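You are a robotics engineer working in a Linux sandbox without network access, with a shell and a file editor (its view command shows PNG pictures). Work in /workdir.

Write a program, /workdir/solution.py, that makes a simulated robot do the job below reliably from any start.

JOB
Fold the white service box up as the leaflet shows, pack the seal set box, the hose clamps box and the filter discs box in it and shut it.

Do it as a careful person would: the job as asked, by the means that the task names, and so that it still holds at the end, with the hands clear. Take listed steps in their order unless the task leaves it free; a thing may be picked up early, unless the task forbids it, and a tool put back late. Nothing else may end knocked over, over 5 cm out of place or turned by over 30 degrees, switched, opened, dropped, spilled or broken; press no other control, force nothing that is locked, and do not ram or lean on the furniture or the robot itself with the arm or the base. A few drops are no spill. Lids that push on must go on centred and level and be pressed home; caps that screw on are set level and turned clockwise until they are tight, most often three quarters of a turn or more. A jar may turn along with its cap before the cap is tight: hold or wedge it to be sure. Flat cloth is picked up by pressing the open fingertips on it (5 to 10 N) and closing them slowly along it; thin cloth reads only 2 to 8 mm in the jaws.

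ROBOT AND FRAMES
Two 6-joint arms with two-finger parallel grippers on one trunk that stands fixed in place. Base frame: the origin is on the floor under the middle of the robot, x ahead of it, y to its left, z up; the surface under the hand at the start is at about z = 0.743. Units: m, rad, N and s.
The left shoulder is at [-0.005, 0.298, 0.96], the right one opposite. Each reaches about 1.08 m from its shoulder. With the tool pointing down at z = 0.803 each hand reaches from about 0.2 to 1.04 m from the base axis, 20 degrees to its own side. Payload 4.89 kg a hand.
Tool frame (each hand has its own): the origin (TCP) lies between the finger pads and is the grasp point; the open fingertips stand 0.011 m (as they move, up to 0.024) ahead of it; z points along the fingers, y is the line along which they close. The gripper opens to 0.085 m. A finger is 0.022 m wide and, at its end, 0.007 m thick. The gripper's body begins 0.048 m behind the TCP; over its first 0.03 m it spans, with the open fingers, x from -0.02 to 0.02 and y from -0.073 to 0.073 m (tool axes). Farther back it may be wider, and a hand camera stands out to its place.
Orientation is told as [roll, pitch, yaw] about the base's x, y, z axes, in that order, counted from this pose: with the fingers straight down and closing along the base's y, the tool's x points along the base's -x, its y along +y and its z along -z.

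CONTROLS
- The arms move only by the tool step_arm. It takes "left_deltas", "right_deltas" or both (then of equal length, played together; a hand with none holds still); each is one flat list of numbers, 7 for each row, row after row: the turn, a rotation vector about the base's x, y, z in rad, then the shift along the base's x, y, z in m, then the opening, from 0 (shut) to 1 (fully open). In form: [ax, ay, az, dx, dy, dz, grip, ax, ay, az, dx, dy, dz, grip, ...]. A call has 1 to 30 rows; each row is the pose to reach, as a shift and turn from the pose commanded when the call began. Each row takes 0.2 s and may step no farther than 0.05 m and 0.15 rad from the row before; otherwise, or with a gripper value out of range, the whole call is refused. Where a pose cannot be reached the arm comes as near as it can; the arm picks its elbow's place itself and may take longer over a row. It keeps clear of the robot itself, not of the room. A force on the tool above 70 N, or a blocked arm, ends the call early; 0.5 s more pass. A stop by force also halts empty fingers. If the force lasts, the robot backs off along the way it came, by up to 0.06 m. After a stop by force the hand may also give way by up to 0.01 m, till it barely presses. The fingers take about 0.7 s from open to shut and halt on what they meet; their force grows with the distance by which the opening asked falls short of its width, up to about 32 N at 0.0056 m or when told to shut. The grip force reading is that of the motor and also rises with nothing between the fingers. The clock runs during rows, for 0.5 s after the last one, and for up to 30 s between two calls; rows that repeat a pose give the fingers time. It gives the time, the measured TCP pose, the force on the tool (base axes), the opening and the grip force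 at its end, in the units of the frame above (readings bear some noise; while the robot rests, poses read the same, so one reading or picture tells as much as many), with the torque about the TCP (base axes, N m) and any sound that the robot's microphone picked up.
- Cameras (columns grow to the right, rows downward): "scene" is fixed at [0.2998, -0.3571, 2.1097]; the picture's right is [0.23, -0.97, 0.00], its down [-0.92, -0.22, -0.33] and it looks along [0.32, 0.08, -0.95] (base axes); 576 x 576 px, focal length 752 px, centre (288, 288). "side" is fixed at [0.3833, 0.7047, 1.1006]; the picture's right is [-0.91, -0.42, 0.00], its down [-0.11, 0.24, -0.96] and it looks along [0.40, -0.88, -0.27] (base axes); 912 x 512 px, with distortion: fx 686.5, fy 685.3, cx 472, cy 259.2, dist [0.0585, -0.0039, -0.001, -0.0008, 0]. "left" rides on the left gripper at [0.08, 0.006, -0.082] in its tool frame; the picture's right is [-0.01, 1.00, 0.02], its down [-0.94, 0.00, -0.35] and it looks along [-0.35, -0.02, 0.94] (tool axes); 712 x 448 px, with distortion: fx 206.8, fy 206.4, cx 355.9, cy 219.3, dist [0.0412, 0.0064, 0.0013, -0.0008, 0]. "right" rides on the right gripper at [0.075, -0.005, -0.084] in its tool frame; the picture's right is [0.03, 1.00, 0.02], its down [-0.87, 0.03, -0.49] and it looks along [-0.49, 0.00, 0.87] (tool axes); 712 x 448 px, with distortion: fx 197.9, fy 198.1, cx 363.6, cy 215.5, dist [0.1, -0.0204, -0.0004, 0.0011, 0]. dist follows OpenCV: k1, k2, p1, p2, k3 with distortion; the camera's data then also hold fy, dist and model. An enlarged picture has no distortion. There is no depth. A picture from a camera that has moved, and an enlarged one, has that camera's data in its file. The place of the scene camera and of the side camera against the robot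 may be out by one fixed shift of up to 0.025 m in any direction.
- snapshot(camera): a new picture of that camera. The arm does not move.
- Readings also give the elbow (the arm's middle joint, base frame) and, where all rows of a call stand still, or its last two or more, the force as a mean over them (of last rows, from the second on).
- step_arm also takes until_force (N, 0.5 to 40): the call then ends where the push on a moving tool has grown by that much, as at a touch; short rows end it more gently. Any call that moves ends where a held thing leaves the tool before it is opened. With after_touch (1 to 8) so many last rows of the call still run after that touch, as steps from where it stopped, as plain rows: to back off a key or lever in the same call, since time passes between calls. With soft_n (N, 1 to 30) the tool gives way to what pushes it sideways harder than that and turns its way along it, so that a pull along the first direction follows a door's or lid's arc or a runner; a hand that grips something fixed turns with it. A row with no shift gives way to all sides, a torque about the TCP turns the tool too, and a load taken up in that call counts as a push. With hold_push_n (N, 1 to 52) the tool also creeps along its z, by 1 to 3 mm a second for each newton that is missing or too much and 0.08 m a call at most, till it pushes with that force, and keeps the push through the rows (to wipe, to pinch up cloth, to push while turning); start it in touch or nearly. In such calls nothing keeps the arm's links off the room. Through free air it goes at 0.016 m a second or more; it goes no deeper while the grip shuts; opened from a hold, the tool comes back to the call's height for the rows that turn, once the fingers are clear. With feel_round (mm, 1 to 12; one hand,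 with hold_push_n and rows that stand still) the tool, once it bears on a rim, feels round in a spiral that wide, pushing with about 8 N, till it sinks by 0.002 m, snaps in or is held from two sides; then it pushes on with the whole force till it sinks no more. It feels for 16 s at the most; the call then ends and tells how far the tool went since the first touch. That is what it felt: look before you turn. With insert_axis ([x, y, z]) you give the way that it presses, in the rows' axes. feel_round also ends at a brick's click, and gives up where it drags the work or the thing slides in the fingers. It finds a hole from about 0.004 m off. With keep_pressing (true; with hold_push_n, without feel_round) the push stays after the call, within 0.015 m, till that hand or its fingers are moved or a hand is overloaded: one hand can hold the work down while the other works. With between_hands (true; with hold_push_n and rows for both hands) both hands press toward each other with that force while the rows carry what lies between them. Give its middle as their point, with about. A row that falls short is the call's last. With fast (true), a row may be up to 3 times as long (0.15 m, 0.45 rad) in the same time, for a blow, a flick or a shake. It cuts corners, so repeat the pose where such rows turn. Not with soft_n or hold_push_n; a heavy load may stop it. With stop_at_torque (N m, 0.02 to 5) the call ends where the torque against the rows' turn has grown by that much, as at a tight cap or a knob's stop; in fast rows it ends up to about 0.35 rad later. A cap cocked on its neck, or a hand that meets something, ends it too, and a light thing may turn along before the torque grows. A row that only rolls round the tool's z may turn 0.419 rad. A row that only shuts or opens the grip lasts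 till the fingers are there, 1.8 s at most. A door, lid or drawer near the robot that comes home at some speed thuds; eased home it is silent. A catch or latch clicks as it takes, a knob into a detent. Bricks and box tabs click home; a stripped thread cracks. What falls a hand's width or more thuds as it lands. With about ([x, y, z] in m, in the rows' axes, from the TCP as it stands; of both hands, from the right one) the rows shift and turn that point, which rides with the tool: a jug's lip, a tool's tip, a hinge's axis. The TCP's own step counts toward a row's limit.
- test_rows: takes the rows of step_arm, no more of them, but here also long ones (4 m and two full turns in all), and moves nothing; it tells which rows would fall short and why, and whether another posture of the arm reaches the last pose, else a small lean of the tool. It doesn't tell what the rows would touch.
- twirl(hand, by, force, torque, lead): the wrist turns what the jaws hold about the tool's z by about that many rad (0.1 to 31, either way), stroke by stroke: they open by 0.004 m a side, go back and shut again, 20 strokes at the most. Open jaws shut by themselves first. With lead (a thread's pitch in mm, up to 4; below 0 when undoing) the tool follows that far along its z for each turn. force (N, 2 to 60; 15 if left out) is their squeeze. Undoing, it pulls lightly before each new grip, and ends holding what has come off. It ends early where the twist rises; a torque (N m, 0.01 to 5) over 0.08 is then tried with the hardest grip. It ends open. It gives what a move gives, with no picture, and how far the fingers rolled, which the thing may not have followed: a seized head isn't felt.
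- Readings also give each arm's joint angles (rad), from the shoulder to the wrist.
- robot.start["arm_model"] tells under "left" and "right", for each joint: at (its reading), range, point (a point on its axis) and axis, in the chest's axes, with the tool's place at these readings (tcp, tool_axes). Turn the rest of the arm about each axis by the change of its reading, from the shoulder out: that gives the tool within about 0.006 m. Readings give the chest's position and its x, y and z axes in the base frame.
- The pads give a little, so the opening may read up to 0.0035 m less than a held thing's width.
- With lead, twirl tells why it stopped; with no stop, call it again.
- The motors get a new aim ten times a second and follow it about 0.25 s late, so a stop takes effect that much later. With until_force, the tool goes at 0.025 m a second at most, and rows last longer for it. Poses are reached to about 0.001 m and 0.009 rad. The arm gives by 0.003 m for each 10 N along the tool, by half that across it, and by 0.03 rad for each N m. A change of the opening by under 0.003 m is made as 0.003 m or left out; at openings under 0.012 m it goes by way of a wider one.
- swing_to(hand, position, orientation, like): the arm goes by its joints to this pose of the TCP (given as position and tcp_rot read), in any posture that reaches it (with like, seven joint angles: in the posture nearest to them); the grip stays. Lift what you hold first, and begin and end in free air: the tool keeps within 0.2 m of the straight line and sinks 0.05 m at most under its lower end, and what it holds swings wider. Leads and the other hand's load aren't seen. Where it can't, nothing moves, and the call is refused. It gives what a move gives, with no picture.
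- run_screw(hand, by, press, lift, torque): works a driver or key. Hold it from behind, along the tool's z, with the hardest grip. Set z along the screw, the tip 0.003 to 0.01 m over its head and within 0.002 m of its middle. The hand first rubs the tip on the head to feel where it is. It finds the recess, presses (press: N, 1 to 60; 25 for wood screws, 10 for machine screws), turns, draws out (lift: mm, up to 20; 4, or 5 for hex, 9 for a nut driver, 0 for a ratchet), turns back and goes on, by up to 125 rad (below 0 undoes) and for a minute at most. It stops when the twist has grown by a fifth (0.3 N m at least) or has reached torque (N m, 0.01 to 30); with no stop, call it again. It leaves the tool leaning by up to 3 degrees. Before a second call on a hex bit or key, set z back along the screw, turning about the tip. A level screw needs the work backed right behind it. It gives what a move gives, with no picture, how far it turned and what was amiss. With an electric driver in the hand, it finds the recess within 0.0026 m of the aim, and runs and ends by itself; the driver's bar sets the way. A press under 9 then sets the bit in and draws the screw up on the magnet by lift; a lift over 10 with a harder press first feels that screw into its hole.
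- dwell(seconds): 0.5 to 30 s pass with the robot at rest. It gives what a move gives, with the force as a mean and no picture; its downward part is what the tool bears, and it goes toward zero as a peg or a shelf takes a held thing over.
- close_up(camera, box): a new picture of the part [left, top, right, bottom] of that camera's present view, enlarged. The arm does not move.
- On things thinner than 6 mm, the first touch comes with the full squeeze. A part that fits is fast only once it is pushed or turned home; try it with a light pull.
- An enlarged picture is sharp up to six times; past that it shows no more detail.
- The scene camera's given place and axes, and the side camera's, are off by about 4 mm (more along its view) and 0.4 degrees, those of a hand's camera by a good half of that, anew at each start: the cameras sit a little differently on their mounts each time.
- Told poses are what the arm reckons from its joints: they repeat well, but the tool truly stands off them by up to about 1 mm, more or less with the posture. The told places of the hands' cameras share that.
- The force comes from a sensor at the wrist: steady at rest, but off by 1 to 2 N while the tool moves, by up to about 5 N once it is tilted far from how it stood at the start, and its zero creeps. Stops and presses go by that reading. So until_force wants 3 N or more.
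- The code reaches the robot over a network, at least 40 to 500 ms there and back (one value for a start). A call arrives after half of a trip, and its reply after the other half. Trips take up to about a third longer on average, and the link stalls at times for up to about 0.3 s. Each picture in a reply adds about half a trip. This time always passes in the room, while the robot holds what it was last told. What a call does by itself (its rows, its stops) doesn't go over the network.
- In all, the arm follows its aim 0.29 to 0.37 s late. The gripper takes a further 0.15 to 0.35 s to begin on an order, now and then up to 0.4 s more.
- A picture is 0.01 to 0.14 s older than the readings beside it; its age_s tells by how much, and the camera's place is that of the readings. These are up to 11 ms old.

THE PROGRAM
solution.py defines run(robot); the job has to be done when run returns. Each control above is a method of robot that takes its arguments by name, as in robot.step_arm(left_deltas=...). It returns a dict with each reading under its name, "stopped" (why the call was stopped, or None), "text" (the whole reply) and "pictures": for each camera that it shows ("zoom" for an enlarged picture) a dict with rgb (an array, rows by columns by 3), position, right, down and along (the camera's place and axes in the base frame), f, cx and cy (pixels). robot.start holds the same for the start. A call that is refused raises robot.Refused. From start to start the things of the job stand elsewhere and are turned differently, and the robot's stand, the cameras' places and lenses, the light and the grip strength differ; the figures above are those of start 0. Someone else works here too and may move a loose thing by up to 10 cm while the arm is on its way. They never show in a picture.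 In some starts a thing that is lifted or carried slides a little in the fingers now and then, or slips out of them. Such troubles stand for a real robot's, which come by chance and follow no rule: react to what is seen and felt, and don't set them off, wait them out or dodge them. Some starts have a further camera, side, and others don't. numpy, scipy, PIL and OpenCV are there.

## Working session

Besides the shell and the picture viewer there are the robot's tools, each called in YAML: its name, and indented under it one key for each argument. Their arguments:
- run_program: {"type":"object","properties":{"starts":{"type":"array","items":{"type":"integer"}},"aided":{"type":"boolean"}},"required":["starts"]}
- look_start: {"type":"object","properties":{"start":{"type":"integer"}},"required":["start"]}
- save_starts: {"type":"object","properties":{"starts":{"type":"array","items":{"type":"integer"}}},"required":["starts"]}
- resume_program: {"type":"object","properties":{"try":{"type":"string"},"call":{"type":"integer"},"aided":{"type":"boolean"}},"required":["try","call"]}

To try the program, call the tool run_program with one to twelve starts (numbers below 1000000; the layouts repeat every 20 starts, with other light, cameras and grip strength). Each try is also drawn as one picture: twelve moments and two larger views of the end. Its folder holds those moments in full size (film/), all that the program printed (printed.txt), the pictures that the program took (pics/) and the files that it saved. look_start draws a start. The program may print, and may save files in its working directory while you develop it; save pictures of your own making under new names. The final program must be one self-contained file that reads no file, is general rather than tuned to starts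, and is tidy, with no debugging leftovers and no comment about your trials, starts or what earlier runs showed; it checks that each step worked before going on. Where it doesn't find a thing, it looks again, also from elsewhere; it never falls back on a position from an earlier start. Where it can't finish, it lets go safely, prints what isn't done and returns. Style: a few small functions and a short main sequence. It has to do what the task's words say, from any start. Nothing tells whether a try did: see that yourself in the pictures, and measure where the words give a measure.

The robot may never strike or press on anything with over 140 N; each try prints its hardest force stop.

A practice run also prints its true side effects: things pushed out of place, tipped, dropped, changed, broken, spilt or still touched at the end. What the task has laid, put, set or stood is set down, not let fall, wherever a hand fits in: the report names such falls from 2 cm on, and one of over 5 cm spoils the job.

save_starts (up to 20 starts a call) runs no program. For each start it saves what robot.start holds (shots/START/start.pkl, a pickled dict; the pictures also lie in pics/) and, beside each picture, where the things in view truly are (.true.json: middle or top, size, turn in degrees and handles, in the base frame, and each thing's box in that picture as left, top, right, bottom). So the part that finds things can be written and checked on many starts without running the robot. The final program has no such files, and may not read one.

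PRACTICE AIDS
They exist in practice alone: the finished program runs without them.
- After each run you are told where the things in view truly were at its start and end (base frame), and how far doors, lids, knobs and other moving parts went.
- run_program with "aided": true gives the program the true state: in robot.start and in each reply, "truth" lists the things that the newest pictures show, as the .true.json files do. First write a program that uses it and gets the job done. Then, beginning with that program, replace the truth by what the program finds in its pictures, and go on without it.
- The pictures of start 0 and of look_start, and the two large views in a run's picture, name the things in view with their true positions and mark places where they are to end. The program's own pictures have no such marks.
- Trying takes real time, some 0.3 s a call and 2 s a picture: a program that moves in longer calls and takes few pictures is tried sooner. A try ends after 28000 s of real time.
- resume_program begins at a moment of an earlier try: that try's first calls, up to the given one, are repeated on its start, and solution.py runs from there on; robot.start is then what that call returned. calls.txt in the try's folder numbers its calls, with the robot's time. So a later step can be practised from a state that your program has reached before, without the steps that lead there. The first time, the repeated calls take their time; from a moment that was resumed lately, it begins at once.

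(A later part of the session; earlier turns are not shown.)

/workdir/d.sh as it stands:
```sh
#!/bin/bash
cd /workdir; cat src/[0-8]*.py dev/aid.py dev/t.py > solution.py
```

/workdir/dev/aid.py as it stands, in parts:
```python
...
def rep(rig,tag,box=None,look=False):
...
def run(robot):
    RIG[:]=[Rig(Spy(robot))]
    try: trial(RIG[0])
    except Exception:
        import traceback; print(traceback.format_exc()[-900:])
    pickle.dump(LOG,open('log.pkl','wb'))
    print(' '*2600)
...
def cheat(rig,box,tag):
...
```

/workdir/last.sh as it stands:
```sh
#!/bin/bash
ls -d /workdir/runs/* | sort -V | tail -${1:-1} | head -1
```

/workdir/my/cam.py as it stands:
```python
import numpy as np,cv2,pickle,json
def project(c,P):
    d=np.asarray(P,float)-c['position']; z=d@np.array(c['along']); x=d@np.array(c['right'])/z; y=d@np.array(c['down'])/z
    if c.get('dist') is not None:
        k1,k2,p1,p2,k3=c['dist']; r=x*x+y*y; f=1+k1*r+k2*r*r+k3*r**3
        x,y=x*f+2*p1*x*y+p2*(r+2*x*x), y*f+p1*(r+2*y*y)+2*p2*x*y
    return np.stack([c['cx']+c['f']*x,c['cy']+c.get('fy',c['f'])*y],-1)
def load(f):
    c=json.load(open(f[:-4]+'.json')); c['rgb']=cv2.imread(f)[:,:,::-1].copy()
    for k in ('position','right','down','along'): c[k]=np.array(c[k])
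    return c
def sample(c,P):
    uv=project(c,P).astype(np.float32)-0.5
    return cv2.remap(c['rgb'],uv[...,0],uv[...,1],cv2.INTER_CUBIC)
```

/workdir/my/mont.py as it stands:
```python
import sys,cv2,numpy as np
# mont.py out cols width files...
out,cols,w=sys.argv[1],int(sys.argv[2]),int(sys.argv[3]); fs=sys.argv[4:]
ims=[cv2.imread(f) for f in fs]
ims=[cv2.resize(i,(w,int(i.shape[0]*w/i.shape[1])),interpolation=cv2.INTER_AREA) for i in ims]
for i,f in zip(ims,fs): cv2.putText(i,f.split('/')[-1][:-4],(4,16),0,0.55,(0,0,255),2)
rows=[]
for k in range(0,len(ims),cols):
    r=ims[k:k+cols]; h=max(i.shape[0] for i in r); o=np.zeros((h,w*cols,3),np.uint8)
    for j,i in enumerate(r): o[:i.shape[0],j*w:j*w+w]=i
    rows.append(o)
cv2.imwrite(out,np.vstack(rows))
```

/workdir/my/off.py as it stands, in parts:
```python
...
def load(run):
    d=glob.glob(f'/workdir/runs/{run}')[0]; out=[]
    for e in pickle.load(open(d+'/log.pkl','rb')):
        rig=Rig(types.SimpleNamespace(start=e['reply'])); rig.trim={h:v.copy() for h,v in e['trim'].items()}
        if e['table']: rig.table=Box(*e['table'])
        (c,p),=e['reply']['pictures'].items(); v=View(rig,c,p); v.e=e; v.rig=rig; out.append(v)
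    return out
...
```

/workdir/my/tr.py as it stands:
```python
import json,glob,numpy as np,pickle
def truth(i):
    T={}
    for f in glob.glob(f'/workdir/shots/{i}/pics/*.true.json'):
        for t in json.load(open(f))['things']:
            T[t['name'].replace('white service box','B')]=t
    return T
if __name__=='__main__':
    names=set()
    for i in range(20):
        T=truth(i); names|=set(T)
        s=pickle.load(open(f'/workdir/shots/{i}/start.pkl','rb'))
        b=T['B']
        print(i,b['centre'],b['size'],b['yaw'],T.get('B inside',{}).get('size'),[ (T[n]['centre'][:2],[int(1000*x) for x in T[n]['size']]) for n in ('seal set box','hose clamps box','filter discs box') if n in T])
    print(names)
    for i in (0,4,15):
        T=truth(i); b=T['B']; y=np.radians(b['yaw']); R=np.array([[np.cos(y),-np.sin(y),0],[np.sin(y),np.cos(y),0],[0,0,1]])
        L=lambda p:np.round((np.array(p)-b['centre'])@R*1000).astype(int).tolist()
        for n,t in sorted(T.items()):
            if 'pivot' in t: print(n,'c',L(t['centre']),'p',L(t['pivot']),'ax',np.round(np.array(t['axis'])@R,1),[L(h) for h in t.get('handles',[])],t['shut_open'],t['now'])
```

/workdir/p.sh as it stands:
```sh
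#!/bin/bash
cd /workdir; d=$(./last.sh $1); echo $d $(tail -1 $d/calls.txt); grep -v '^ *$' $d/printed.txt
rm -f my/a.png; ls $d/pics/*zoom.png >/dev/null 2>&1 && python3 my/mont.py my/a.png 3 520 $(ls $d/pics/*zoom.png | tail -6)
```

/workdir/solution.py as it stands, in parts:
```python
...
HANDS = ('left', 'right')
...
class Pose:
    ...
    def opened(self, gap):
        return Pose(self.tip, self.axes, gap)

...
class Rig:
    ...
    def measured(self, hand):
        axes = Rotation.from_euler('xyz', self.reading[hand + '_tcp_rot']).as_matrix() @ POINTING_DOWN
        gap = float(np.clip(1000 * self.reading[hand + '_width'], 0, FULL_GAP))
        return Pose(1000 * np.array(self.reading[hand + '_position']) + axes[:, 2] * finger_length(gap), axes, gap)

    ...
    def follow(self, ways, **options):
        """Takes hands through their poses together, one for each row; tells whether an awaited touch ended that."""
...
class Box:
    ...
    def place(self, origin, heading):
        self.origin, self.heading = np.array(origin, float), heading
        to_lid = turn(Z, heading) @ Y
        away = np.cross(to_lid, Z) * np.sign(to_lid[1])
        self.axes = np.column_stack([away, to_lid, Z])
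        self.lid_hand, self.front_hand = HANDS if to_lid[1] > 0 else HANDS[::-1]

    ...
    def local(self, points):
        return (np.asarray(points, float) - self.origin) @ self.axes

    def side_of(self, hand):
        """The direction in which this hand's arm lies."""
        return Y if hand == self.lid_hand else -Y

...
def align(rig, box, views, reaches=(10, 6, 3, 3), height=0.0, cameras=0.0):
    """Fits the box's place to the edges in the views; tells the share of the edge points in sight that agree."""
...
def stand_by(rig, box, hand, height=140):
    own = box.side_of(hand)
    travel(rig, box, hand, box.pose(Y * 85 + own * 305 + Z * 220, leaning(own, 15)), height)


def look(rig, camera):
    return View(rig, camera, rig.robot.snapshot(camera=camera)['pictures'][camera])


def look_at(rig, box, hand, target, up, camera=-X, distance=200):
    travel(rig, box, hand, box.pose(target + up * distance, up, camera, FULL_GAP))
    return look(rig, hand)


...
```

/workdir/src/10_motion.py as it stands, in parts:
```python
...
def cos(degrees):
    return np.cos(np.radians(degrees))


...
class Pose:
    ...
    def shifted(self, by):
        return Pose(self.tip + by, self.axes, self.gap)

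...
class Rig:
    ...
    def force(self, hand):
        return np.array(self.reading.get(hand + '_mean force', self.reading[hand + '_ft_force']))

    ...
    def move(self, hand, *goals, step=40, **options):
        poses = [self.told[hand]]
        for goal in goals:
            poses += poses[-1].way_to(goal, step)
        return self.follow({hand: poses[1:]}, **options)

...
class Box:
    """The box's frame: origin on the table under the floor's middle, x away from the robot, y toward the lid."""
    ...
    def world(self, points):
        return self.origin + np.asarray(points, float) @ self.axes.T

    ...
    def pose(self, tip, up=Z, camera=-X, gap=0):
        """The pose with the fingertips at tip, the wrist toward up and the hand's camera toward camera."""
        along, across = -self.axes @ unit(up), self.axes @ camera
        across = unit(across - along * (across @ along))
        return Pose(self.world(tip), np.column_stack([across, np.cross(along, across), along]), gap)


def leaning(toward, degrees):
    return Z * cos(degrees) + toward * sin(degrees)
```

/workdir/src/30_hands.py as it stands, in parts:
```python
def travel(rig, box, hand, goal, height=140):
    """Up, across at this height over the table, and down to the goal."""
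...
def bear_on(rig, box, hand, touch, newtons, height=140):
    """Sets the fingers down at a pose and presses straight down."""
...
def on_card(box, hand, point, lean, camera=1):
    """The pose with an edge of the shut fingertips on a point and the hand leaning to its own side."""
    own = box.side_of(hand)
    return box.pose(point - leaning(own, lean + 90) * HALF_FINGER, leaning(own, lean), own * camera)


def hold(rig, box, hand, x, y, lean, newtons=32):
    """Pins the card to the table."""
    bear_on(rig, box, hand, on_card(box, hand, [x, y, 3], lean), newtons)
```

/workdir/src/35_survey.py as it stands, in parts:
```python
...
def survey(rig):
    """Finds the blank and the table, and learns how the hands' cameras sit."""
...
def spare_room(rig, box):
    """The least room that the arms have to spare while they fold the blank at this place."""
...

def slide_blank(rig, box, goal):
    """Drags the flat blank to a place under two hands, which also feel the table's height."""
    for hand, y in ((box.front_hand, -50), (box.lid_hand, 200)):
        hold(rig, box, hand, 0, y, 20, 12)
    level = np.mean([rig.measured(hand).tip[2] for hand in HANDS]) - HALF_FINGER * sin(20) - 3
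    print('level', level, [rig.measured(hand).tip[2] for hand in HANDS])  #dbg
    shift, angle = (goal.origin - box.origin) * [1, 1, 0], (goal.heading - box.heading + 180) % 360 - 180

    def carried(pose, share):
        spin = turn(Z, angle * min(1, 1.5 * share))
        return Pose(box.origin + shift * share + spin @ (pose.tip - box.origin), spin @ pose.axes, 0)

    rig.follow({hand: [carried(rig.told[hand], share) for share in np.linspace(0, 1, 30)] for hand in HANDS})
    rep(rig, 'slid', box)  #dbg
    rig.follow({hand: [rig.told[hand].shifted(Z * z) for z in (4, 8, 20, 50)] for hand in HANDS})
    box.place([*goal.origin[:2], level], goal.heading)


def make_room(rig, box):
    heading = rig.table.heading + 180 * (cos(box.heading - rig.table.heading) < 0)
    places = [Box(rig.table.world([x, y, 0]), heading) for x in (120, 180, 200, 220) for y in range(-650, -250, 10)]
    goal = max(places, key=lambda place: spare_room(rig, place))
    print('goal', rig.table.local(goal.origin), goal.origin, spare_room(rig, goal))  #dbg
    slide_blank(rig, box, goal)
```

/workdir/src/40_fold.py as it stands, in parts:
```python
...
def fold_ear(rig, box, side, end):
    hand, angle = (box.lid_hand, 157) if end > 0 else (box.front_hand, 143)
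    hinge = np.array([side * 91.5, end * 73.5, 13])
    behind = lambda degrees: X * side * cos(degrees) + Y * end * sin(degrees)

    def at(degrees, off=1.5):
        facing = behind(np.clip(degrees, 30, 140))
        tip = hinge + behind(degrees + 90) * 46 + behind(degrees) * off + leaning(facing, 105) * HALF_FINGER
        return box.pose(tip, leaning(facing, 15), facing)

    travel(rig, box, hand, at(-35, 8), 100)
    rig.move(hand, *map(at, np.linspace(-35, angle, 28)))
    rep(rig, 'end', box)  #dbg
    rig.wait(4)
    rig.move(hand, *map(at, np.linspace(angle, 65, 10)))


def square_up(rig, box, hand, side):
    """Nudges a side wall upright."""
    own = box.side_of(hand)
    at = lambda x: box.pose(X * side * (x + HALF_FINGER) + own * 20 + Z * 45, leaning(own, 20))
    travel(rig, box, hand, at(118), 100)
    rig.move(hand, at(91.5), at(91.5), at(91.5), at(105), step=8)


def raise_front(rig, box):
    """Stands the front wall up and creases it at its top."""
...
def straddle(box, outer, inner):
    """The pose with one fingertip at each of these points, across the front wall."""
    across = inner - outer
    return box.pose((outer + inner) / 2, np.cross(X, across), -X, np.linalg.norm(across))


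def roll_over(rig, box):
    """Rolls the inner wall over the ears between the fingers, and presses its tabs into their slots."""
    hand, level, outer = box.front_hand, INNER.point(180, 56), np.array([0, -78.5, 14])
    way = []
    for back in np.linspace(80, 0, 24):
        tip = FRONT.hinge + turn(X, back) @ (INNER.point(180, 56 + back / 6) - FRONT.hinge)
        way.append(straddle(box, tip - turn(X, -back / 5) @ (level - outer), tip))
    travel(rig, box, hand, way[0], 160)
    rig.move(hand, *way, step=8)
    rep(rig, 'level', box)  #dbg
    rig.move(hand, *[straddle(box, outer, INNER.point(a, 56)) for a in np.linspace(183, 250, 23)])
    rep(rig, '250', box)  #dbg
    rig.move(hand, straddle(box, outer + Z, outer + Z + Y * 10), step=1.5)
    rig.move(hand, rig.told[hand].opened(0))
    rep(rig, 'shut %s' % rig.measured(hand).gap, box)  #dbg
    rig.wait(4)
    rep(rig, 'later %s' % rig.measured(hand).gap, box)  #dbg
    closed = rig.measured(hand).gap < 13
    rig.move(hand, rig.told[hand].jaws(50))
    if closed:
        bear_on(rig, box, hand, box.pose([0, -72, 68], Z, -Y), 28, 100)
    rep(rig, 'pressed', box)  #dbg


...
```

```bash
cd /workdir; for s in 0 1 15 16; do echo == $s; grep -E 'slid|level|goal|agreed|flat' runs/046_start$s/printed.txt | cut -c1-220; done; sed -n 10,30p runs/046_start1/calls.txt | cut -c1-120; cat my/off.py; echo; grep -A22 'held' runs/046_start16/printed.txt | head -40 | cut -c1-200
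```

```text
== 0
agreed 0.8803387334315169 [ 678.8 -151.1  744.4] -31.58990121815778 {'left': [-0.8, 0.14, -1.21, 0.06, -0.11, -0.09], 'right': [0.47, -0.09, 1.32, -0.02, 0.02, 0.05]}
goal [ 120. -380.    0.] [699.4  80.5 744.4] 7.214267088803581
level 743.2060655334778 [np.float64(749.6601806821252), np.float64(750.276393537995)]
[23] slid t=69 FL [ 3.4 -3.9  7. ] FR [ 1.2 -3.5  8.7] B=([0.705, 0.022, 0.745], -18.0, 0)
[27] flat moved [ 18.7 -54.8   0.3] -4.9; fit 0.14 err [-22.7  57.6  -0.3] 5.8 t=80 FL [ 0.1  0.2 -1. ] FR [-1.   0.8 -0.6] B=([0.705, 0.023, 0.745], -18.0, 0)
== 1
agreed 0.9122296173044925 [451.9 -92.5 741.2] -25.30050876210775 {'left': [-1.58, -0.05, -0.2, 0.03, -0.06, -0.05], 'right': [1.03, -0.56, -0.3, 0.05, 0.07, 0.06]}
goal [ 180. -490.    0.] [455.2 -77.7 741.2] 18.028396015671376
level 738.6141269141245 [np.float64(745.3763484907068), np.float64(745.3763484907068)]
[23] slid t=69 FL [ 2.4 -4.3 10.9] FR [ 1.9 -6.8 10.9] B=([0.452, -0.092, 0.741], -25.0, 0)
[27] flat moved [ -1.9 -14.5   0.9] -20.2; fit 0.10 err [ 0.8 13.9 -0.9] 21.0 t=80 FL [-0.1 -0.2  0.4] FR [ 0.3  0.1 -0.7] 
== 15
agreed 0.9005315110098709 [576.2  97.4 731.7] 157.90641047539478 {'left': [-2.24, -0.41, 1.24, 0.09, -0.16, -0.06], 'right': [-0.89, -0.39, -1.65, 0.02, -0.06, -0.01]}
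goal [ 200. -310.    0.] [541.2 262.4 731.7] 13.062584594117709
level 731.1642170086104 [np.float64(738.3599440116359), np.float64(737.4929331587497)]
[23] slid t=67 FL [2.6 2.3 9.2] FR [2.  4.5 9.9] B=([0.56, 0.238, 0.733], 174.0, 0)
[27] flat moved [17.8 23.9  0.3] -6.1; fit 0.25 err [-11.  -11.1  -0.3] 5.8 t=78 FL [ 0.4 -0.  -1.1] FR [-0.3 -0.1 -0.2] B=([0.559, 0.239, 0.733], 174.0, 0)
[115] level t=368 FL [ 1.5 -3.1  2.8] FR [-1.7  2.6 30. ] sL=87 sR=87 efL=97 efR=96 fw=91 wt=73 iw=18
== 16
agreed 0.8910184141300264 [553.   49.2 750.8] 5.294210644561429 {'left': [0.08, 1.56, 1.17, -0.07, 0.05, -0.02], 'right': [-0.78, 0.34, -0.18, -0.01, -0.05, 0.02]}
goal [ 180. -550.    0.] [595.8 139.1 750.8] 10.299694662941306
level 747.5060823892655 [np.float64(754.360079252017), np.float64(754.1765286796787)]
[24] slid t=69 FL [-1.6 -2.4 11.8] FR [-0.5 -5.1  9.2] B=([0.595, 0.132, 0.75], 12.0, 0)
[28] flat moved [-2.2 -6.3  1. ] -1.0; fit 0.99 err [ 0.8  0.4 -1. ] -0.0 t=80 FL [-0.6 -0.4  1.5] FR [ 0.4 -0.6 -0.4] 
[113] level t=374 FL [-0.8  0.7 32.5] FR [ 1.  -5.2  5.4] efL=98 efR=98 fw=91 wt=63 iw=29
10 28.3 s snapshot
11 32.8 s step_arm
12 33.1 s snapshot
13 37.6 s step_arm
14 37.9 s snapshot
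15 42.5 s step_arm
16 42.8 s snapshot
17 47.8 s step_arm
18 49.8 s step_arm
19 51.3 s step_arm
20 58.1 s step_arm
21 60.1 s step_arm
22 61.8 s step_arm
23 68.8 s step_arm
24 70.5 s step_arm
25 75.6 s step_arm
26 80.4 s step_arm
27 80.7 s snapshot
28 86.2 s step_arm
29 88.4 s step_arm
30 89.9 s step_arm
import sys,pickle,glob,json,time,types; sys.path.insert(0,'/workdir/my')
for f in sorted(glob.glob('/workdir/src/[0-9]*.py')): exec(compile(open(f).read(),f,'exec'))
from tr import truth
import cam
np.set_printoptions(precision=1,suppress=True,linewidth=170)
def start(i):
    s=pickle.load(open(f'/workdir/shots/{i}/start.pkl','rb')); rig=Rig(types.SimpleNamespace(start=s))
    return rig,{c:View(rig,c,p) for c,p in s['pictures'].items()}
def tbox(i):
    b=truth(i)['B']; return Box(np.array(b['centre'])*1000-[0,0,1.5],b['yaw'])
def draw(view,box,k=2):
    im=cv2.resize(view.picture['rgb'][:,:,::-1],None,fx=k,fy=k,interpolation=cv2.INTER_CUBIC)
    p,a=edges_in_sight(view,box,box.folds); ok=np.isfinite(view.paleness(p)); u,v=view.pixels(p)
    for x,y,o in zip(u,v,ok): cv2.circle(im,(int((x+.5)*k),int((y+.5)*k)),1,(0,0,255) if o else (255,200,0),-1)
    return im
def tile(ims,cols,w,out='/workdir/my/a.png'):
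    ims=[cv2.resize(m,(w,int(m.shape[0]*w/m.shape[1])),interpolation=cv2.INTER_AREA) for m in ims]; h=max(m.shape[0] for m in ims)
    ims=[np.pad(m,((0,h-m.shape[0]),(0,0),(0,0))) for m in ims]; ims+=[ims[0]*0]*(-len(ims)%cols)
    cv2.imwrite(out,np.vstack([np.hstack(ims[r:r+cols]) for r in range(0,len(ims),cols)]))
PIV={'B':(0,0),'B left side':(-91.5,0),'B right side':(91.5,0),'B front wall':(0,-76.5),'B back wall':(0,76.5),'B lid':(0,141.5),'B lid flap':(0,284),'B left lid wing':(-87.5,212.7),'B right lid wing':(87.5,212.7),'B wall top':(0,-141.7)}
def tbox(i):
    T=truth(i); ks=[k for k in PIV if k in T]
    a=np.array([PIV[k] for k in ks],float); b=np.array([T[k].get('pivot',T[k]['centre']) for k in ks])*1000
    za=(a-a.mean(0))@[1,1j]; zb=(b-b.mean(0))[:,:2]@[1,1j]; h=np.degrees(np.angle(np.sum(zb*za.conj())))
    o=b.mean(0)-turn(Z,h)@[*a.mean(0),1.5]; o[2]=(o[2]+np.mean(T['B']['foot_top_z'])*1000-1.5)/2
    return Box(o,h)
import warnings; warnings.simplefilter('ignore')
def load(run):
    d=glob.glob(f'/workdir/runs/{run}')[0]; out=[]
    for e in pickle.load(open(d+'/log.pkl','rb')):
        rig=Rig(types.SimpleNamespace(start=e['reply'])); rig.trim={h:v.copy() for h,v in e['trim'].items()}
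        if e['table']: rig.table=Box(*e['table'])
        (c,p),=e['reply']['pictures'].items(); v=View(rig,c,p); v.e=e; v.rig=rig; out.append(v)
    return out
def rect(v,G): return np.ascontiguousarray(np.nan_to_num(np.exp(v.colours(G))-12).clip(0,255).astype(np.uint8)[::-1,::-1,::-1])
def gray(w): return cv2.cvtColor(np.nan_to_num(w*255,nan=0).clip(0,255).astype(np.uint8)[::-1,::-1],cv2.COLOR_GRAY2BGR)

[98] held moved [-1.5  1.2  1. ] -0.0; fit 0.82 err [ 0.6  1.  -1. ] 0.0 t=320 FL [-3.  -1.2 33. ] FR [ 0.8 -0.3  0.4] B=([0.595, 0.133, 0.75], 12.0, 0)
   push -1.0 1.5 [ 0.1 -8.2  4.2]
[102] first t=333 FL [-2.4  0.7 32.6] FR [ 0.6 -0.8 -0.7] fw=1
   push -1.0 1.5 [ 0.4 -7.9  3.7]
[106] up t=348 FL [-2.1  1.  32.8] FR [-0.2 -2.3 -0.4] sL=85 sR=84 efL=89 efR=89 fw=88 wt=7 iw=4
[107] top t=351 FL [-1.5  0.5 31.7] FR [-0.8 -4.5 13.6] sL=84 efL=99 efR=99 fw=91 wt=64 iw=20
[111] front moved [-0.2 -0.6  1. ] -0.1; fit 0.75 err [ 0.8  1.5 -1. ] -0.0 t=365 FL [-2.1  0.9 32.8] FR [ 0.4 -0.7  0.1] sL=85 sR=85 efL=83 efR=83 fw=51 wt=37 iw=10 B=([0.596, 0.133, 0.75], 12.0, 0)
[113] level t=374 FL [-0.8  0.7 32.5] FR [ 1.  -5.2  5.4] efL=98 efR=98 fw=91 wt=63 iw=29
[114] 250 t=380 FL [-0.4  0.6 32. ] FR [ 0.9 -1.6  4.8] sL=87 sR=87 efL=90 efR=90 fw=89 wt=57 iw=101
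[116] shut 9.299999999999999 t=384 FL [-0.6  0.8 32.3] FR [ 3.2 -2.7  2.3] sL=88 sR=88 fw=90 wt=62 iw=118
[117] later 9.299999999999999 t=389 FL [-0.6  0.8 32.3] FR [ 2.7 -2.7  1.8] B=([0.595, 0.133, 0.75], 12.0, 0)
[123] pressed t=402 FL [ 0.6  0.2 30.7] FR [-1.6 -1.3 27.2] sL=90 sR=90 efL=91 efR=92 fw=54 wt=36 iw=83 B=([0.596, 0.133, 0.75], 12.0, 0)
[125] tray moved [-1.  -1.4  0.8] -0.1; fit 0.82 err [ 0.5  1.7 -0.8] 0.1 t=407 FL [-0.6  0.4 32.3] FR [ 0.9 -1.1 -0.6] sL=89 sR=88 efL=87 efR=86 fw=52 iw=70
[133] held moved [-2.1 -1.9  0.9] -0.1; fit 0.97 err [ 1.4 -0.9 -0.9] 0.1 t=425 FL [-0.7 -0.9  1.8] FR [-0.8 -0.5 29. ] sL=90 sR=90 efR=87 fw=46 wt=39 iw=82 B=([0.594, 0.133, 0.75], 12.0, 0)
   push -1.2 2.6 [-0.9  8.3  4.4]
[139] first t=441 FL [0.3 3.  2.1] FR [-1.3 -2.3 29.4] sL=91 sR=91 fw=44 iw=83 bw=11 flap=6
   push -1.2 2.6 [-1.   8.   4.1]
[142] 30 t=453 FL [-2.2  0.3  1.4] FR [-0.7 -3.2 28.8] fw=43 wt=40 iw=82 bw=15 flap=4
[143] up t=459 FL [-0.4  0.1  2.1] FR [-1.5 -5.  29.2] fw=42 bw=85 lid=19 flap=3
[146] back moved [-0.8  2.8 -1.4] -0.2; fit 0.63 err [ 1.2 -2.1  1.4] 0.1 t=469 FL [-0.5 -1.1  1.5] FR [-1.  -4.5 28.8] bw=23 flap=-1 B=([0.594, 0.133, 0.75], 11.0, 0)
[156] laid moved [-0.9 -0.9  2.3] -0.1; fit 0.94 err [ 2.  -0.2 -2.3] 0.2 t=494 FL [-0.5 -1.   1.5] FR [-1.1 -0.8 29.7] sL=89 sR=88 efL=86 efR=84 ebL=89 lid=1 flap=0 B=([0.592, 0.14, 0.783], 11.0, 24)
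   push 0.4 3.2 [ 8.2 -1.2  3.2]
[161] first t=507 FL [13.2 -2.   3.7] FR [-1.6 -1.2 30.4] wR=20 B=([0.592, 0.14, 0.783], 12.0, 24)
   push 0.4 3.2 [10.5 -0.6  2.9]
[164] end t=518 FL [ 1.2 -0.9  4. ] FR [-1.7 -0.9 30. ] wR=164
   push 2.5 1.5 [-10.2   3.7   4.2]
[170] first t=540 FL [-14.3   1.2   3.8] FR [ 1.2 -0.8 29. ] wL=21 wR=96 B=([0.592, 0.14, 0.782], 11.0, 24)
   push 2.5 1.5 [-7.9  1.9  2.4]
[173] end t=551 FL [-3.  -1.4  4. ] FR [ 0.6 -0.7 29.4] wL=163 B=([0.593, 0.14, 0.782], 11.0, 24)
   push -0.6 3.8 [-0.8  8.9  4.2]
[181] first t=576 FL [-1.  13.5  2.3] FR [ 0.4 -1.1 29.3] wL=96 flap=21
   push -0.6 3.8 [-1.1  9.4  3.8]
[184] end t=586 FL [1.4 2.4 2.6] FR [ 0.4 -1.2 29.2] efL=85 flap=107
[188] wings moved [-1.5  0.   2.1] -0.2; fit 0.79 err [ 2.   0.7 -2.1] -0.0 t=600 FL [-0.2 -0.7  1.7] FR [ 0.4 -1.  29.4] flap=61
[194] ready moved [-2.  -1.6  0.9] -0.0; fit 0.54 err [ 0.8  1.7 -0.9] -0.2 t=620 FL [-0.4 -0.6  1.7] FR [ 0.9  0.3 -0.7] wt=37 iw=70 B=([0.594, 0.133, 0.75], 11.0, 0)
                                                                                                                                                                                                        
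```

```bash
cd /workdir; cp dev/t.py keep/t_046.py; cat > dev/t.py <<'E'
def trial(rig):
    box=Box([451.9,-92.5,739.3],-25.3); L,F=box.lid_hand,box.front_hand
    hold(rig,box,L,0,200,20,40)
    for name,mk in (('flat',lambda x:box.pose([x,-20,3])),
                    ('open40',lambda x:box.pose([x,-20,3],gap=40)),
                    ('lean20',lambda x:on_card(box,F,np.array([x,-20,3]),20)),
                    ('lean5',lambda x:on_card(box,F,np.array([x,-20,3]),5)),
                    ('side10',lambda x:box.pose([x,-20,3.6],leaning(-Y,10)))):
        travel(rig,box,F,mk(-30).shifted(Z*10),40); f0=rig.force(F)
        bear_on(rig,box,F,mk(-30),14,0)
        out=[]
        for d in (25,25,-25,-25):
            rig.move(F,rig.told[F].shifted(box.axes@X*d),step=5); f=(rig.force(F)-f0)@box.axes; out.append((round(np.hypot(*f[:2])/f[2],2),round(f[2],1)))
        print(name,np.array(out).T.tolist())
E
./d.sh
```

```text
(no output)
```

resume_program:
  try: "046_start1"
  call: 16
  aided: true

```text
start 1: the program ran to its end; ended at 147 s after 45 calls; force stops 0; side effects: kit pack is still touched; kit pack lid is still touched; picture: runs/047_start1/film.png
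truly, at the start (base frame, m): white service box middle [0.452, -0.092, 0.741], turned -25.0 degrees; seal set box middle [0.629, -0.43, 0.748], turned -105.0 degrees; white service box inside top [0.453, -0.091, 0.742], turned -25.0 degrees; hose clamps box middle [0.481, -0.509, 0.748], turned -125.0 degrees; filter discs box middle [0.547, -0.635, 0.749], turned 88.0 degrees; white service box right back ear middle [0.608, -0.052, 0.741], turned to 0.0 degrees (shut 90.0, open 0.0); white service box right side middle [0.564, -0.145, 0.741], turned to -0.0 degrees (shut 90.0, open 0.0); white service box back wall middle [0.498, 0.007, 0.741], turned to -0.0 degrees (shut 90.0, open 0.0); white service box right lid wing middle [0.645, 0.056, 0.741], turned to 0.0 degrees (shut 90.0, open 0.0); white service box lid middle [0.543, 0.101, 0.741], turned to -0.0 degrees (shut 90.0, open 0.0); white service box right front ear middle [0.52, -0.238, 0.741], turned to -0.0 degrees (shut 90.0, open 0.0); white service box inner wall middle [0.375, -0.256, 0.741], turned to -0.0 degrees (shut 90.0, open 0.0); white service box front wall middle [0.405, -0.191, 0.741], turned to -0.0 degrees (shut 90.0, open 0.0); white service box left back ear middle [0.384, 0.053, 0.741], turned to 0.0 degrees (shut 90.0, open 0.0); white service box left side middle [0.34, -0.039, 0.741], turned to -0.0 degrees (shut 90.0, open 0.0); white service box wall top middle [0.39, -0.224, 0.741], turned to -0.0 degrees (shut 90.0, open 0.0)
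truly, at the end (base frame, m): white service box middle [0.452, -0.092, 0.741], turned -25.0 degrees; seal set box middle [0.629, -0.43, 0.748], turned -105.0 degrees; white service box inside top [0.453, -0.091, 0.742], turned -25.0 degrees; hose clamps box middle [0.481, -0.509, 0.748], turned -125.0 degrees; filter discs box middle [0.547, -0.635, 0.749], turned 88.0 degrees; white service box lid middle [0.543, 0.101, 0.741], turned to 0.0 degrees (shut 90.0, open 0.0); white service box back wall middle [0.499, 0.007, 0.741], turned to -0.0 degrees (shut 90.0, open 0.0); white service box front wall middle [0.405, -0.191, 0.741], turned to 0.0 degrees (shut 90.0, open 0.0); white service box left side middle [0.34, -0.039, 0.741], turned to 0.0 degrees (shut 90.0, open 0.0); white service box left lid wing middle [0.443, 0.151, 0.741], turned to 0.1 degrees (shut 90.0, open 0.0); white service box right lid wing middle [0.645, 0.056, 0.741], turned to 0.1 degrees (shut 90.0, open 0.0); white service box lid flap middle [0.585, 0.19, 0.741], turned to 0.0 degrees (shut 90.0, open 0.0); white service box wall top middle [0.39, -0.224, 0.741], turned to -0.0 degrees (shut 90.0, open 0.0); white service box left front ear middle [0.296, -0.132, 0.741], turned to 0.0 degrees (shut 90.0, open 0.0); white service box right side middle [0.564, -0.145, 0.741], turned to 0.0 degrees (shut 90.0, open 0.0); white service box left back ear middle [0.384, 0.053, 0.741], turned to 0.0 degrees (shut 90.0, open 0.0)
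truly, parts that move: white service box right back ear turns from 90 (shut) to 0 (open) degrees: 0 at the start, 0 to 0 on the way, 0 at the end; white service box right side turns from 90 (shut) to 0 (open) degrees: -0 at the start, -0 to -0 on the way, 0 at the end; white service box back wall turns from 90 (shut) to 0 (open) degrees: -0 at the start, -0 to -0 on the way, -0 at the end; white service box right lid wing turns from 90 (shut) to 0 (open) degrees: 0 at the start, 0 to 0.1 on the way, 0.1 at the end; white service box lid turns from 90 (shut) to 0 (open) degrees: -0 at the start, -0 to -0 on the way, 0 at the end; white service box right front ear turns from 90 (shut) to 0 (open) degrees: -0 at the start, -0 to -0 on the way, 0 at the end; white service box inner wall turns from 90 (shut) to 0 (open) degrees: -0 at the start, -0 to -0 on the way, -0 at the end; white service box front wall turns from 90 (shut) to 0 (open) degrees: -0 at the start, -0 to -0 on the way, 0 at the end
```

```bash
cd /workdir; ./p.sh
```

```text
/workdir/runs/047_start1 61 146.5 s step_arm
flat [[0.61, 0.57, 0.61, 0.55], [15.6, 18.0, 14.0, 14.9]]
open40 [[0.62, 0.6, 0.64, 0.75], [12.4, 13.0, 11.2, 9.6]]
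lean20 [[0.59, 0.55, 0.72, 0.61], [15.8, 15.0, 12.4, 12.7]]
lean5 [[0.58, 0.54, 0.61, 0.56], [15.0, 15.7, 12.7, 12.4]]
side10 [[0.61, 0.51, 0.57, 0.68], [14.4, 14.3, 11.7, 12.0]]
```

```bash
cd /workdir; grep -E '^\[' runs/046_start16/printed.txt | sed -n 3,17p | cut -c1-190; echo; grep -E '^\[(10|11|12)[0-9]\]' runs/046_start15/printed.txt | cut -c1-170
```

```text
[36] first t=102 FL [-5.7 -1.2 32.1] FR [11.3 -0.2  0.1] sR=21
[40] end t=114 FL [-5.4 -1.3 31.3] FR [ 8.4  1.1 12.5] sR=145 efR=-22 ebR=-22
[44] side moved [-1.1 -0.7  1. ] -0.6; fit 0.99 err [ 0.4  0.7 -1. ] 0.1 t=127 FL [-4.8 -1.2 31.3] FR [ 1.  -0.6  0.2] sR=87 efR=-18 ebR=-17 B=([0.595, 0.132, 0.75], 11.0, 0)
[52] first t=148 FL [ 0.2 -0.9 29.7] FR [ 0.5 -1.8  0.2] B=([0.596, 0.133, 0.75], 12.0, 0)
[56] end t=160 FL [ 1.8 -0.5 28.1] FR [-10.   -3.   15.4] sL=147 efL=-27 ebL=-27 B=([0.597, 0.133, 0.75], 12.0, 0)
[60] side moved [1.9 0.2 1. ] 0.4; fit 0.91 err [ 0.6  0.7 -1. ] 0.0 t=172 FL [ 0.4 -0.4 29.1] FR [ 0.3 -0.6 -0.1] sL=88 efL=-24 ebL=-24
[63] end t=187 FL [ 0.5 -0.8 28.9] FR [ 0.5 -1.6  0.2] sR=83 efR=143
[67] end t=208 FL [ 0.  -0.9 29.1] FR [ 0.  -1.2  0. ] sL=84 sR=82 efL=141 efR=82
[71] ears moved [-1.  -0.8  1.1] 0.1; fit 0.78 err [ 0.9  0.6 -1.1] -0.0 t=222 FL [-0.2 -0.7 29.2] FR [-0.  -0.8 -0.2] efL=82
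[78] end t=252 FL [-1.3 -1.6  1.8] FR [-1.   1.3 29.5] sR=78 ebR=157 B=([0.596, 0.134, 0.75], 12.0, 0)
[84] end t=281 FL [0.6 0.5 1.3] FR [-0.1  1.4 29.4] sL=80 sR=88 ebL=154 ebR=92
[90] back ears moved [-1.7 -0.2  1. ] -0.1; fit 0.99 err [ 1.  -1.8 -1. ] -0.1 t=300 FL [-0.4 -0.4  2.2] FR [-0.3  1.3 29.5] sL=90 ebL=90
[98] held moved [-1.5  1.2  1. ] -0.0; fit 0.82 err [ 0.6  1.  -1. ] 0.0 t=320 FL [-3.  -1.2 33. ] FR [ 0.8 -0.3  0.4] B=([0.595, 0.133, 0.75], 12.0, 0)
[102] first t=333 FL [-2.4  0.7 32.6] FR [ 0.6 -0.8 -0.7] fw=1
[106] up t=348 FL [-2.1  1.  32.8] FR [-0.2 -2.3 -0.4] sL=85 sR=84 efL=89 efR=89 fw=88 wt=7 iw=4

[100] held moved [0.1 1.2 0.3] -0.1; fit 0.91 err [ 0.3  0.5 -0.3] 0.0 t=315 FL [ 0.6 -0.1 -1.2] FR [-2.5  2.1 29.9] B=([0.557, 0.238, 0.733], 174.0, 0)
[104] first t=328 FL [-1.5 -5.8  1. ] FR [-1.7  2.5 29.8] fw=17 wt=15 iw=14
[108] up t=342 FL [-1.  -1.6 -0.9] FR [-1.8  2.6 30. ] sL=85 sR=85 efL=89 efR=89 fw=89 wt=7 iw=4 B=([0.558, 0.238, 0.733], 175.0, 0)
[109] top t=346 FL [-3.8 -1.9 12.5] FR [-1.5  2.3 29.3] sL=86 sR=86 efL=98 efR=98 fw=91 wt=71 iw=18
[113] front moved [ 0.1 -0.2  0.4] 0.1; fit 0.80 err [ 1.3  0.6 -0.4] -0.2 t=359 FL [ 0.2 -0.7 -0.5] FR [-1.7  2.2 29.9] efL=84 efR=84 fw=50 wt=40 iw=7
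[115] level t=368 FL [ 1.5 -3.1  2.8] FR [-1.7  2.6 30. ] sL=87 sR=87 efL=97 efR=96 fw=91 wt=73 iw=18
[116] 250 t=374 FL [-0.8 -0.6  1.4] FR [-1.8  1.8 29.9] sL=88 sR=88 efL=90 efR=90 fw=89 wt=79 iw=79
[118] shut 9.2 t=378 FL [-0.8 -2.2  1.7] FR [-1.1  1.9 30. ] fw=90 wt=71 iw=109
[119] later 9.2 t=383 FL [-0.8 -2.3  1.6] FR [-1.5  2.2 30. ] 
[124] pressed t=395 FL [-3.3  1.2 24.8] FR [-0.2  0.9 28.8] sL=89 sR=89 wt=83 iw=97
[126] tray moved [-1.3 -0.7  0.3] 0.2; fit 0.85 err [ 1.1 -0.7 -0.3] -0.1 t=400 FL [-0.  -0.2 -1. ] FR [-1.2  2.  29.8] wt=84 iw=96
```

```bash
cd /workdir; cat >> dev/aid.py <<'E'
def resumed(rig,run):
    """State for a resumed try: hands lifted, cameras' trim, table and true box from the log of that run."""
    rig.follow({h:[rig.told[h].shifted(Z*z) for z in (4,8,14,20,20,20)] for h in HANDS})
    rig.told={h:rig.measured(h) for h in HANDS}
    trim,table,(o,h)=RES[run]
    rig.trim={k:np.array(v) for k,v in trim.items()}; rig.table=Box(*table); box=Box(o,h)
    look(rig,'scene'); t=cheat(rig,box,'resumed'); box.place([*t.origin[:2],o[2]],t.heading); return box
E
cat > my/res.py <<'E'
import pickle,glob,sys,os
RES={}
if os.path.exists('/workdir/dev/res.py'): exec(open('/workdir/dev/res.py').read())
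for r in sys.argv[1:]:
    L=pickle.load(open(f'/workdir/runs/{r}/log.pkl','rb')); T=[e for e in L if 'true' in e]; e=T[len(T)//3]
    RES[r]=({h:v.round(5).tolist() for h,v in L[-1]['trim'].items()},(e['table'][0].round(1).tolist(),float(e['table'][1])),(e['true'][0].round(1).tolist(),round(float(e['true'][1]),1)))
open('/workdir/dev/res.py','w').write('RES=%r\n'%RES)
E
python3 my/res.py 046_start0 046_start1 046_start15 046_start16; cat dev/res.py | cut -c1-900
cat > d.sh <<'E'
#!/bin/bash
cd /workdir; cat src/[0-8]*.py dev/aid.py dev/res.py dev/t.py > solution.py
E
python3 - <<'E'
import re
p='/workdir/src/40_fold.py'; s=open(p).read()
s=s.replace("(box.lid_hand, 157) if end > 0 else (box.front_hand, 143)","(box.lid_hand, 162) if end > 0 else (box.front_hand, 160)")
s=s.replace("""    rig.move(hand, straddle(box, outer + Z, outer + Z + Y * 10), step=1.5)
    rig.move(hand, rig.told[hand].opened(0))
""","""    rig.move(hand, straddle(box, outer + Z * 2, outer + Z * 2 + Y * 18), step=1.5)
    rep(rig, '18', box)  #dbg
    rig.move(hand, straddle(box, outer - Z * 3, outer - Z * 3 + Y * 10), step=0.7)
    rep(rig, '10', box)  #dbg
    rig.move(hand, rig.told[hand].opened(0))
""")
open(p,'w').write(s)
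E
cat > dev/t.py <<'E'
def inspect(rig,box,hand,tag,y=0):
    view=look_at(rig,box,hand,Y*y,leaning(box.side_of(hand),20))
    t=cheat(rig,box,tag); was=box.local(t.origin),round(t.heading-box.heading,1)
    q=align(rig,box,[view]); rep(rig,'%s moved %s %s; fit %.2f err %s %.1f'%(tag,*was,q,t.local(box.origin),box.heading-t.heading),box)
    if np.abs(t.local(box.origin)[:2]).max()>2: box.place([*t.origin[:2],box.origin[2]],t.heading)
def trial(rig):
    box=resumed(rig,'046_start16'); L,F=box.lid_hand,box.front_hand
    hold(rig,box,L,0,35,35)
    for side in (1,-1):
        fold_ear(rig,box,side,-1)
    inspect(rig,box,F,'ears'); stand_by(rig,box,L); hold(rig,box,F,0,-10,25)
    for side in (1,-1):
        fold_ear(rig,box,side,1); square_up(rig,box,L,side)
    inspect(rig,box,L,'back ears'); stand_by(rig,box,F); hold(rig,box,L,0,30,25); inspect(rig,box,F,'held')
    raise_front(rig,box); inspect(rig,box,F,'front',-40)
    roll_over(rig,box); inspect(rig,box,F,'tray')
E
./d.sh
```

```text
RES={'046_start0': ({'left': [-0.5129, 0.35965, -0.41421, 0.0024, -0.00256, -0.00208], 'right': [0.69798, -0.58947, 3.28586, -0.00037, -0.00044, 0.00235]}, ([671.5, 478.0, 744.4], -13.5), ([704.6, 22.9, 743.5], -18.7)), '046_start1': ({'left': [-2.87203, -1.07462, 2.06439, 0.00086, 0.00091, -0.00182], 'right': [0.61377, -1.56393, 1.66087, 0.00174, 0.00252, 0.00239]}, ([318.6, 426.1, 741.2], -5.0), ([453.1, -92.2, 739.5], -25.0)), '046_start15': ({'left': [-2.55952, -0.03925, 2.21188, 0.00256, -0.00305, -0.00074], 'right': [-1.37306, -1.08978, -1.87968, -0.00058, -0.00072, 0.00104]}, ([341.2, 572.4, 731.7], 0.0), ([558.1, 237.5, 731.5], 174.3)), '046_start16': ({'left': [-0.73406, 1.53142, 4.25177, 0.0007, 0.00262, 0.00029], 'right': [-0.52818, -0.18506, 2.49484, 0.00077, -0.00129, 0.00142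]}, ([296.7, 634.5, 750.8], 13.0), ([595.8, 133.6, 748.5], 12.0))}
```

resume_program:
  try: "046_start16"
  call: 60
  aided: true

```text
start 16: the program ran to its end; ended at 421 s after 71 calls; force stops 0; side effects: kit pack is still touched; picture: runs/048_start16/film.png
truly, at the start (base frame, m): white service box middle [0.553, 0.049, 0.75], turned 5.0 degrees; seal set box middle [0.832, -0.101, 0.756], turned 94.0 degrees; white service box inside top [0.553, 0.051, 0.751], turned 5.0 degrees; hose clamps box middle [0.688, -0.185, 0.757], turned 161.0 degrees; filter discs box middle [0.582, -0.233, 0.757], turned 113.0 degrees; white service box back wall middle [0.543, 0.158, 0.75], turned to -0.0 degrees (shut 90.0, open 0.0); white service box right back ear middle [0.667, 0.163, 0.75], turned to 0.0 degrees (shut 90.0, open 0.0); white service box left back ear middle [0.42, 0.14, 0.75], turned to 0.0 degrees (shut 90.0, open 0.0); white service box lid middle [0.533, 0.262, 0.75], turned to -0.0 degrees (shut 90.0, open 0.0); white service box right side middle [0.676, 0.061, 0.75], turned to -0.0 degrees (shut 90.0, open 0.0); white service box left side middle [0.429, 0.038, 0.75], turned to -0.0 degrees (shut 90.0, open 0.0); white service box inner wall middle [0.569, -0.13, 0.75], turned to -0.0 degrees (shut 90.0, open 0.0); white service box right lid wing middle [0.644, 0.275, 0.75], turned to 0.0 degrees (shut 90.0, open 0.0); white service box left lid wing middle [0.422, 0.255, 0.75], turned to 0.0 degrees (shut 90.0, open 0.0); white service box front wall middle [0.563, -0.059, 0.75], turned to -0.0 degrees (shut 90.0, open 0.0); white service box wall top middle [0.566, -0.095, 0.75], turned to -0.0 degrees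 (shut 90.0, open 0.0)
truly, at the end (base frame, m): white service box middle [0.595, 0.133, 0.75], turned 11.0 degrees; seal set box middle [0.832, -0.101, 0.756], turned 94.0 degrees; white service box inside top [0.595, 0.135, 0.751], turned 11.0 degrees; hose clamps box middle [0.688, -0.185, 0.757], turned 161.0 degrees; filter discs box middle [0.582, -0.233, 0.757], turned 113.0 degrees; white service box left back ear middle [0.521, 0.191, 0.782], turned to 93.5 degrees (shut 90.0, open 0.0); white service box right back ear middle [0.642, 0.215, 0.782], turned to 94.4 degrees (shut 90.0, open 0.0); white service box back wall middle [0.574, 0.241, 0.75], turned to 0.0 degrees (shut 90.0, open 0.0); white service box left side middle [0.506, 0.115, 0.782], turned to 90.4 degrees (shut 90.0, open 0.0); white service box right side middle [0.685, 0.151, 0.782], turned to 90.0 degrees (shut 90.0, open 0.0); white service box inner wall middle [0.609, 0.065, 0.782], turned to 88.4 degrees (shut 90.0, open 0.0); white service box front wall middle [0.611, 0.058, 0.782], turned to 89.6 degrees (shut 90.0, open 0.0); white service box wall top middle [0.61, 0.061, 0.815], turned to 90.9 degrees (shut 90.0, open 0.0); white service box left front ear middle [0.549, 0.049, 0.782], turned to 89.6 degrees (shut 90.0, open 0.0); white service box right front ear middle [0.671, 0.074, 0.782], turned to 89.6 degrees (shut 90.0, open 0.0); white service box lid middle [0.553, 0.343, 0.75], turned to -0.0 degrees (shut 90.0, open 0.0)
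truly, parts that move: white service box back wall turns from 90 (shut) to 0 (open) degrees: -0 at the start, -0 to -0 on the way, 0 at the end; white service box right back ear turns from 90 (shut) to 0 (open) degrees: 0 at the start, -37.9 to 160.6 on the way, 94.4 at the end; white service box left back ear turns from 90 (shut) to 0 (open) degrees: 0 at the start, -47.5 to 160.2 on the way, 93.5 at the end; white service box lid turns from 90 (shut) to 0 (open) degrees: -0 at the start, -0 to -0 on the way, -0 at the end; white service box right side turns from 90 (shut) to 0 (open) degrees: -0 at the start, -0 to 149.5 on the way, 90 at the end; white service box left side turns from 90 (shut) to 0 (open) degrees: -0 at the start, -0 to 152 on the way, 90.4 at the end; white service box inner wall turns from 90 (shut) to 0 (open) degrees: -0 at the start, -0 to 99.8 on the way, 88.4 at the end; white service box right lid wing turns from 90 (shut) to 0 (open) degrees: 0 at the start, 0 to 0 on the way, 0 at the end
```

```bash
cd /workdir; ./p.sh | cut -c1-190
```

```text
/workdir/runs/048_start16 131 421.1 s snapshot
[8] end t=197 FL [-3.2 -2.3 31.6] FR [ 0.2 -1.4  0. ] sL=88 sR=78 efL=-24 efR=156 ebL=-24 ebR=-17 B=([0.595, 0.133, 0.75], 12.0, 0)
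[12] end t=218 FL [-2.8 -1.8 31. ] FR [ 0.6 -1.6 -0.3] sL=81 efL=160 efR=92
[16] ears moved [ 0.4 -0.  -0.2] -0.2; fit 0.79 err [0.5 1.4 0.2] -0.0 t=232 FL [-2.6 -1.9 31.2] FR [ 0.7 -0.4  0.2] efL=94
[23] end t=262 FL [-1.7 -0.8  2.9] FR [-2.5 -1.4 30.8] sR=77 efR=91 ebR=161 B=([0.595, 0.134, 0.75], 12.0, 0)
[29] end t=290 FL [1.1 0.7 0.1] FR [-2.4 -1.4 31.3] sL=78 sR=88 ebL=160 ebR=94
[35] back ears moved [-0.4 -0.6  0. ] -0.0; fit 0.98 err [ 0.9 -1.5 -0. ] 0.0 t=309 FL [-0.4 -0.8  1.4] FR [-2.1 -0.8 30.6] sL=90 ebL=94
[43] held moved [-1.8  0.9  0. ] -0.2; fit 0.73 err [ 0.5  1.6 -0. ] -0.1 t=330 FL [-3.3 -0.6 32.5] FR [ 1.  -0.6  0. ] B=([0.594, 0.133, 0.75], 12.0, 0)
   push -1.8 1.5 [-2.3 -8.6  4.6]
[47] first t=344 FL [-2.5  0.  32.2] FR [ 0.6 -0.7 -0.4] fw=1
   push -1.8 1.5 [-0.1 -9.4  3.2]
[51] up t=358 FL [-0.7 -0.7 31.8] FR [ 1.6 -1.9  0.2] fw=89 wt=4 iw=4 B=([0.595, 0.134, 0.75], 12.0, 0)
[52] top t=362 FL [-0.4 -0.4 31.6] FR [ 1.5 -0.1  4.8] efR=93 fw=90 wt=80 iw=11
[56] front moved [-0.3 -1.3  0. ] -0.0; fit 0.62 err [ 1.1  1.6 -0. ] 0.1 t=375 FL [-0.6 -0.4 31.9] FR [ 0.5 -0.5  0.3] efR=92 fw=51 wt=46 iw=2
[58] level t=384 FL [-0.8 -0.3 32.2] FR [ 1.4 -1.5  2.3] efR=93 fw=90 wt=80 iw=8
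[59] 250 t=390 FL [-0.2 -0.2 31.4] FR [-0.4 -0.4  3.2] sR=90 efL=92 efR=92 wt=98 iw=60
[60] 18 t=392 FL [-0.5 -0.6 32.1] FR [-0.   2.8  0.2] efL=90 efR=90 fw=89 wt=82 iw=85
   ! 61 heard: click, click
   ! 61 stopped in row 10 (right hand): the held thing left the tool; the commanded pose is now the measured one
[61] 10 t=397 FL [-0.7 -1.5  3.9] FR [-0.1  0.6  0.6] fw=90 wt=81 iw=100
[62] shut 9.299999999999999 t=398 FL [-0.6 -1.9  3.5] FR [ 0.4 -0.4  0.7] 
[63] later 9.299999999999999 t=403 FL [-1.2 -0.1  6.1] FR [ 0.9 -0.9  2.7] B=([0.595, 0.134, 0.75], 11.0, 0)
[69] pressed t=416 FL [ 0.4 -1.2  4.7] FR [-1.8 -1.1 27.6] wt=91 iw=88
[71] tray moved [-0.1 -1.9 -0.1] -0.3; fit 0.62 err [ 1.2 -1.7  0.1] 0.2 t=421 FL [-1.4 -1.2  5.6] FR [ 0.6 -0.1 -0.3] B=([0.595, 0.133, 0.75], 11.0, 0)
```

```bash
cd /workdir
python3 - <<'E'
p='/workdir/src/35_survey.py'; s=open(p).read()
i=s.index('def slide_blank')
s=s[:i]+'''def slide_blank(rig, box, goal):
    """Pushes the flat blank to a place with fingers in two opposite notches, which also feel the table's height."""
    angle = (goal.heading - box.heading + 180) % 360 - 180
    side = min((1, -1), key=lambda side: abs(box.axes @ [side * 107, 140, 0] @ goal.axes[:, 0]))
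    notch = lambda place, hand, play: place.pose(box.side_of(hand)[1] * np.array([side * (103 + play), 137.3 + play, 0]))
    for hand in (box.front_hand, box.lid_hand):
        bear_on(rig, box, hand, notch(box, hand, 3.5), 8)
    box.origin[2] = goal.origin[2] = np.mean([rig.measured(hand).tip[2] for hand in HANDS])
    print('level', [rig.measured(hand).tip[2] for hand in HANDS])  #dbg
    places = [Box(box.origin + (goal.origin - box.origin) * share + Z, box.heading + angle * min(1, 1.5 * share))
              for share in np.linspace(-0.1, 1, 30).clip(0)]
    rig.follow({hand: [notch(place, hand, 1) for place in places] for hand in HANDS})
    rep(rig, 'slid', box)  #dbg
    rig.follow({hand: [notch(goal, hand, 2).shifted(Z * z) for z in (1, 8, 20, 50)] for hand in HANDS})
    box.place(goal.origin, goal.heading)


def make_room(rig, box):
    heading = rig.table.heading + 180 * (cos(box.heading - rig.table.heading) < 0)
    places = [Box(rig.table.world([x, y, 0]), heading) for x in (120, 180, 200, 220) for y in range(-650, -250, 10)]
    goal = max(places, key=lambda place: spare_room(rig, place))
    print('goal', rig.table.local(goal.origin), goal.origin, spare_room(rig, goal))  #dbg
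    slide_blank(rig, box, goal)
'''
open(p,'w').write(s)
E
cat >> dev/aid.py <<'E'
def inspect(rig,box,hand,tag,y=0):
    view=look_at(rig,box,hand,Y*y,leaning(box.side_of(hand),20))
    t=cheat(rig,box,tag); was=box.local(t.origin),round(t.heading-box.heading,1)
    q=align(rig,box,[view]); rep(rig,'%s moved %s %s; fit %.2f err %s %.1f'%(tag,*was,q,t.local(box.origin),box.heading-t.heading),box)
    if np.abs(t.local(box.origin)[:2]).max()>2: box.place([*t.origin[:2],box.origin[2]],t.heading)
E
cat > dev/t.py <<'E'
def trial(rig):
    box,views=survey(rig); L,F=box.lid_hand,box.front_hand
    old=Box(box.origin,box.heading)
    make_room(rig,box)
    old.origin[2]=box.origin[2]; align(rig,old,views,(4,3,3,3),cameras=3)
    stand_by(rig,box,'left'); inspect(rig,box,'right','flat',50)
    T=rig.table
    for y in (-880,):
        travel(rig,T,'right',T.pose([200,y,300],gap=85),300); look(rig,'right')
    print([T.local(np.array(TRUTH[k]['centre'])*1000).round() for k in ('seal set box','hose clamps box','filter discs box') if k in TRUTH])
E
./d.sh
```

```text
(no output)
```

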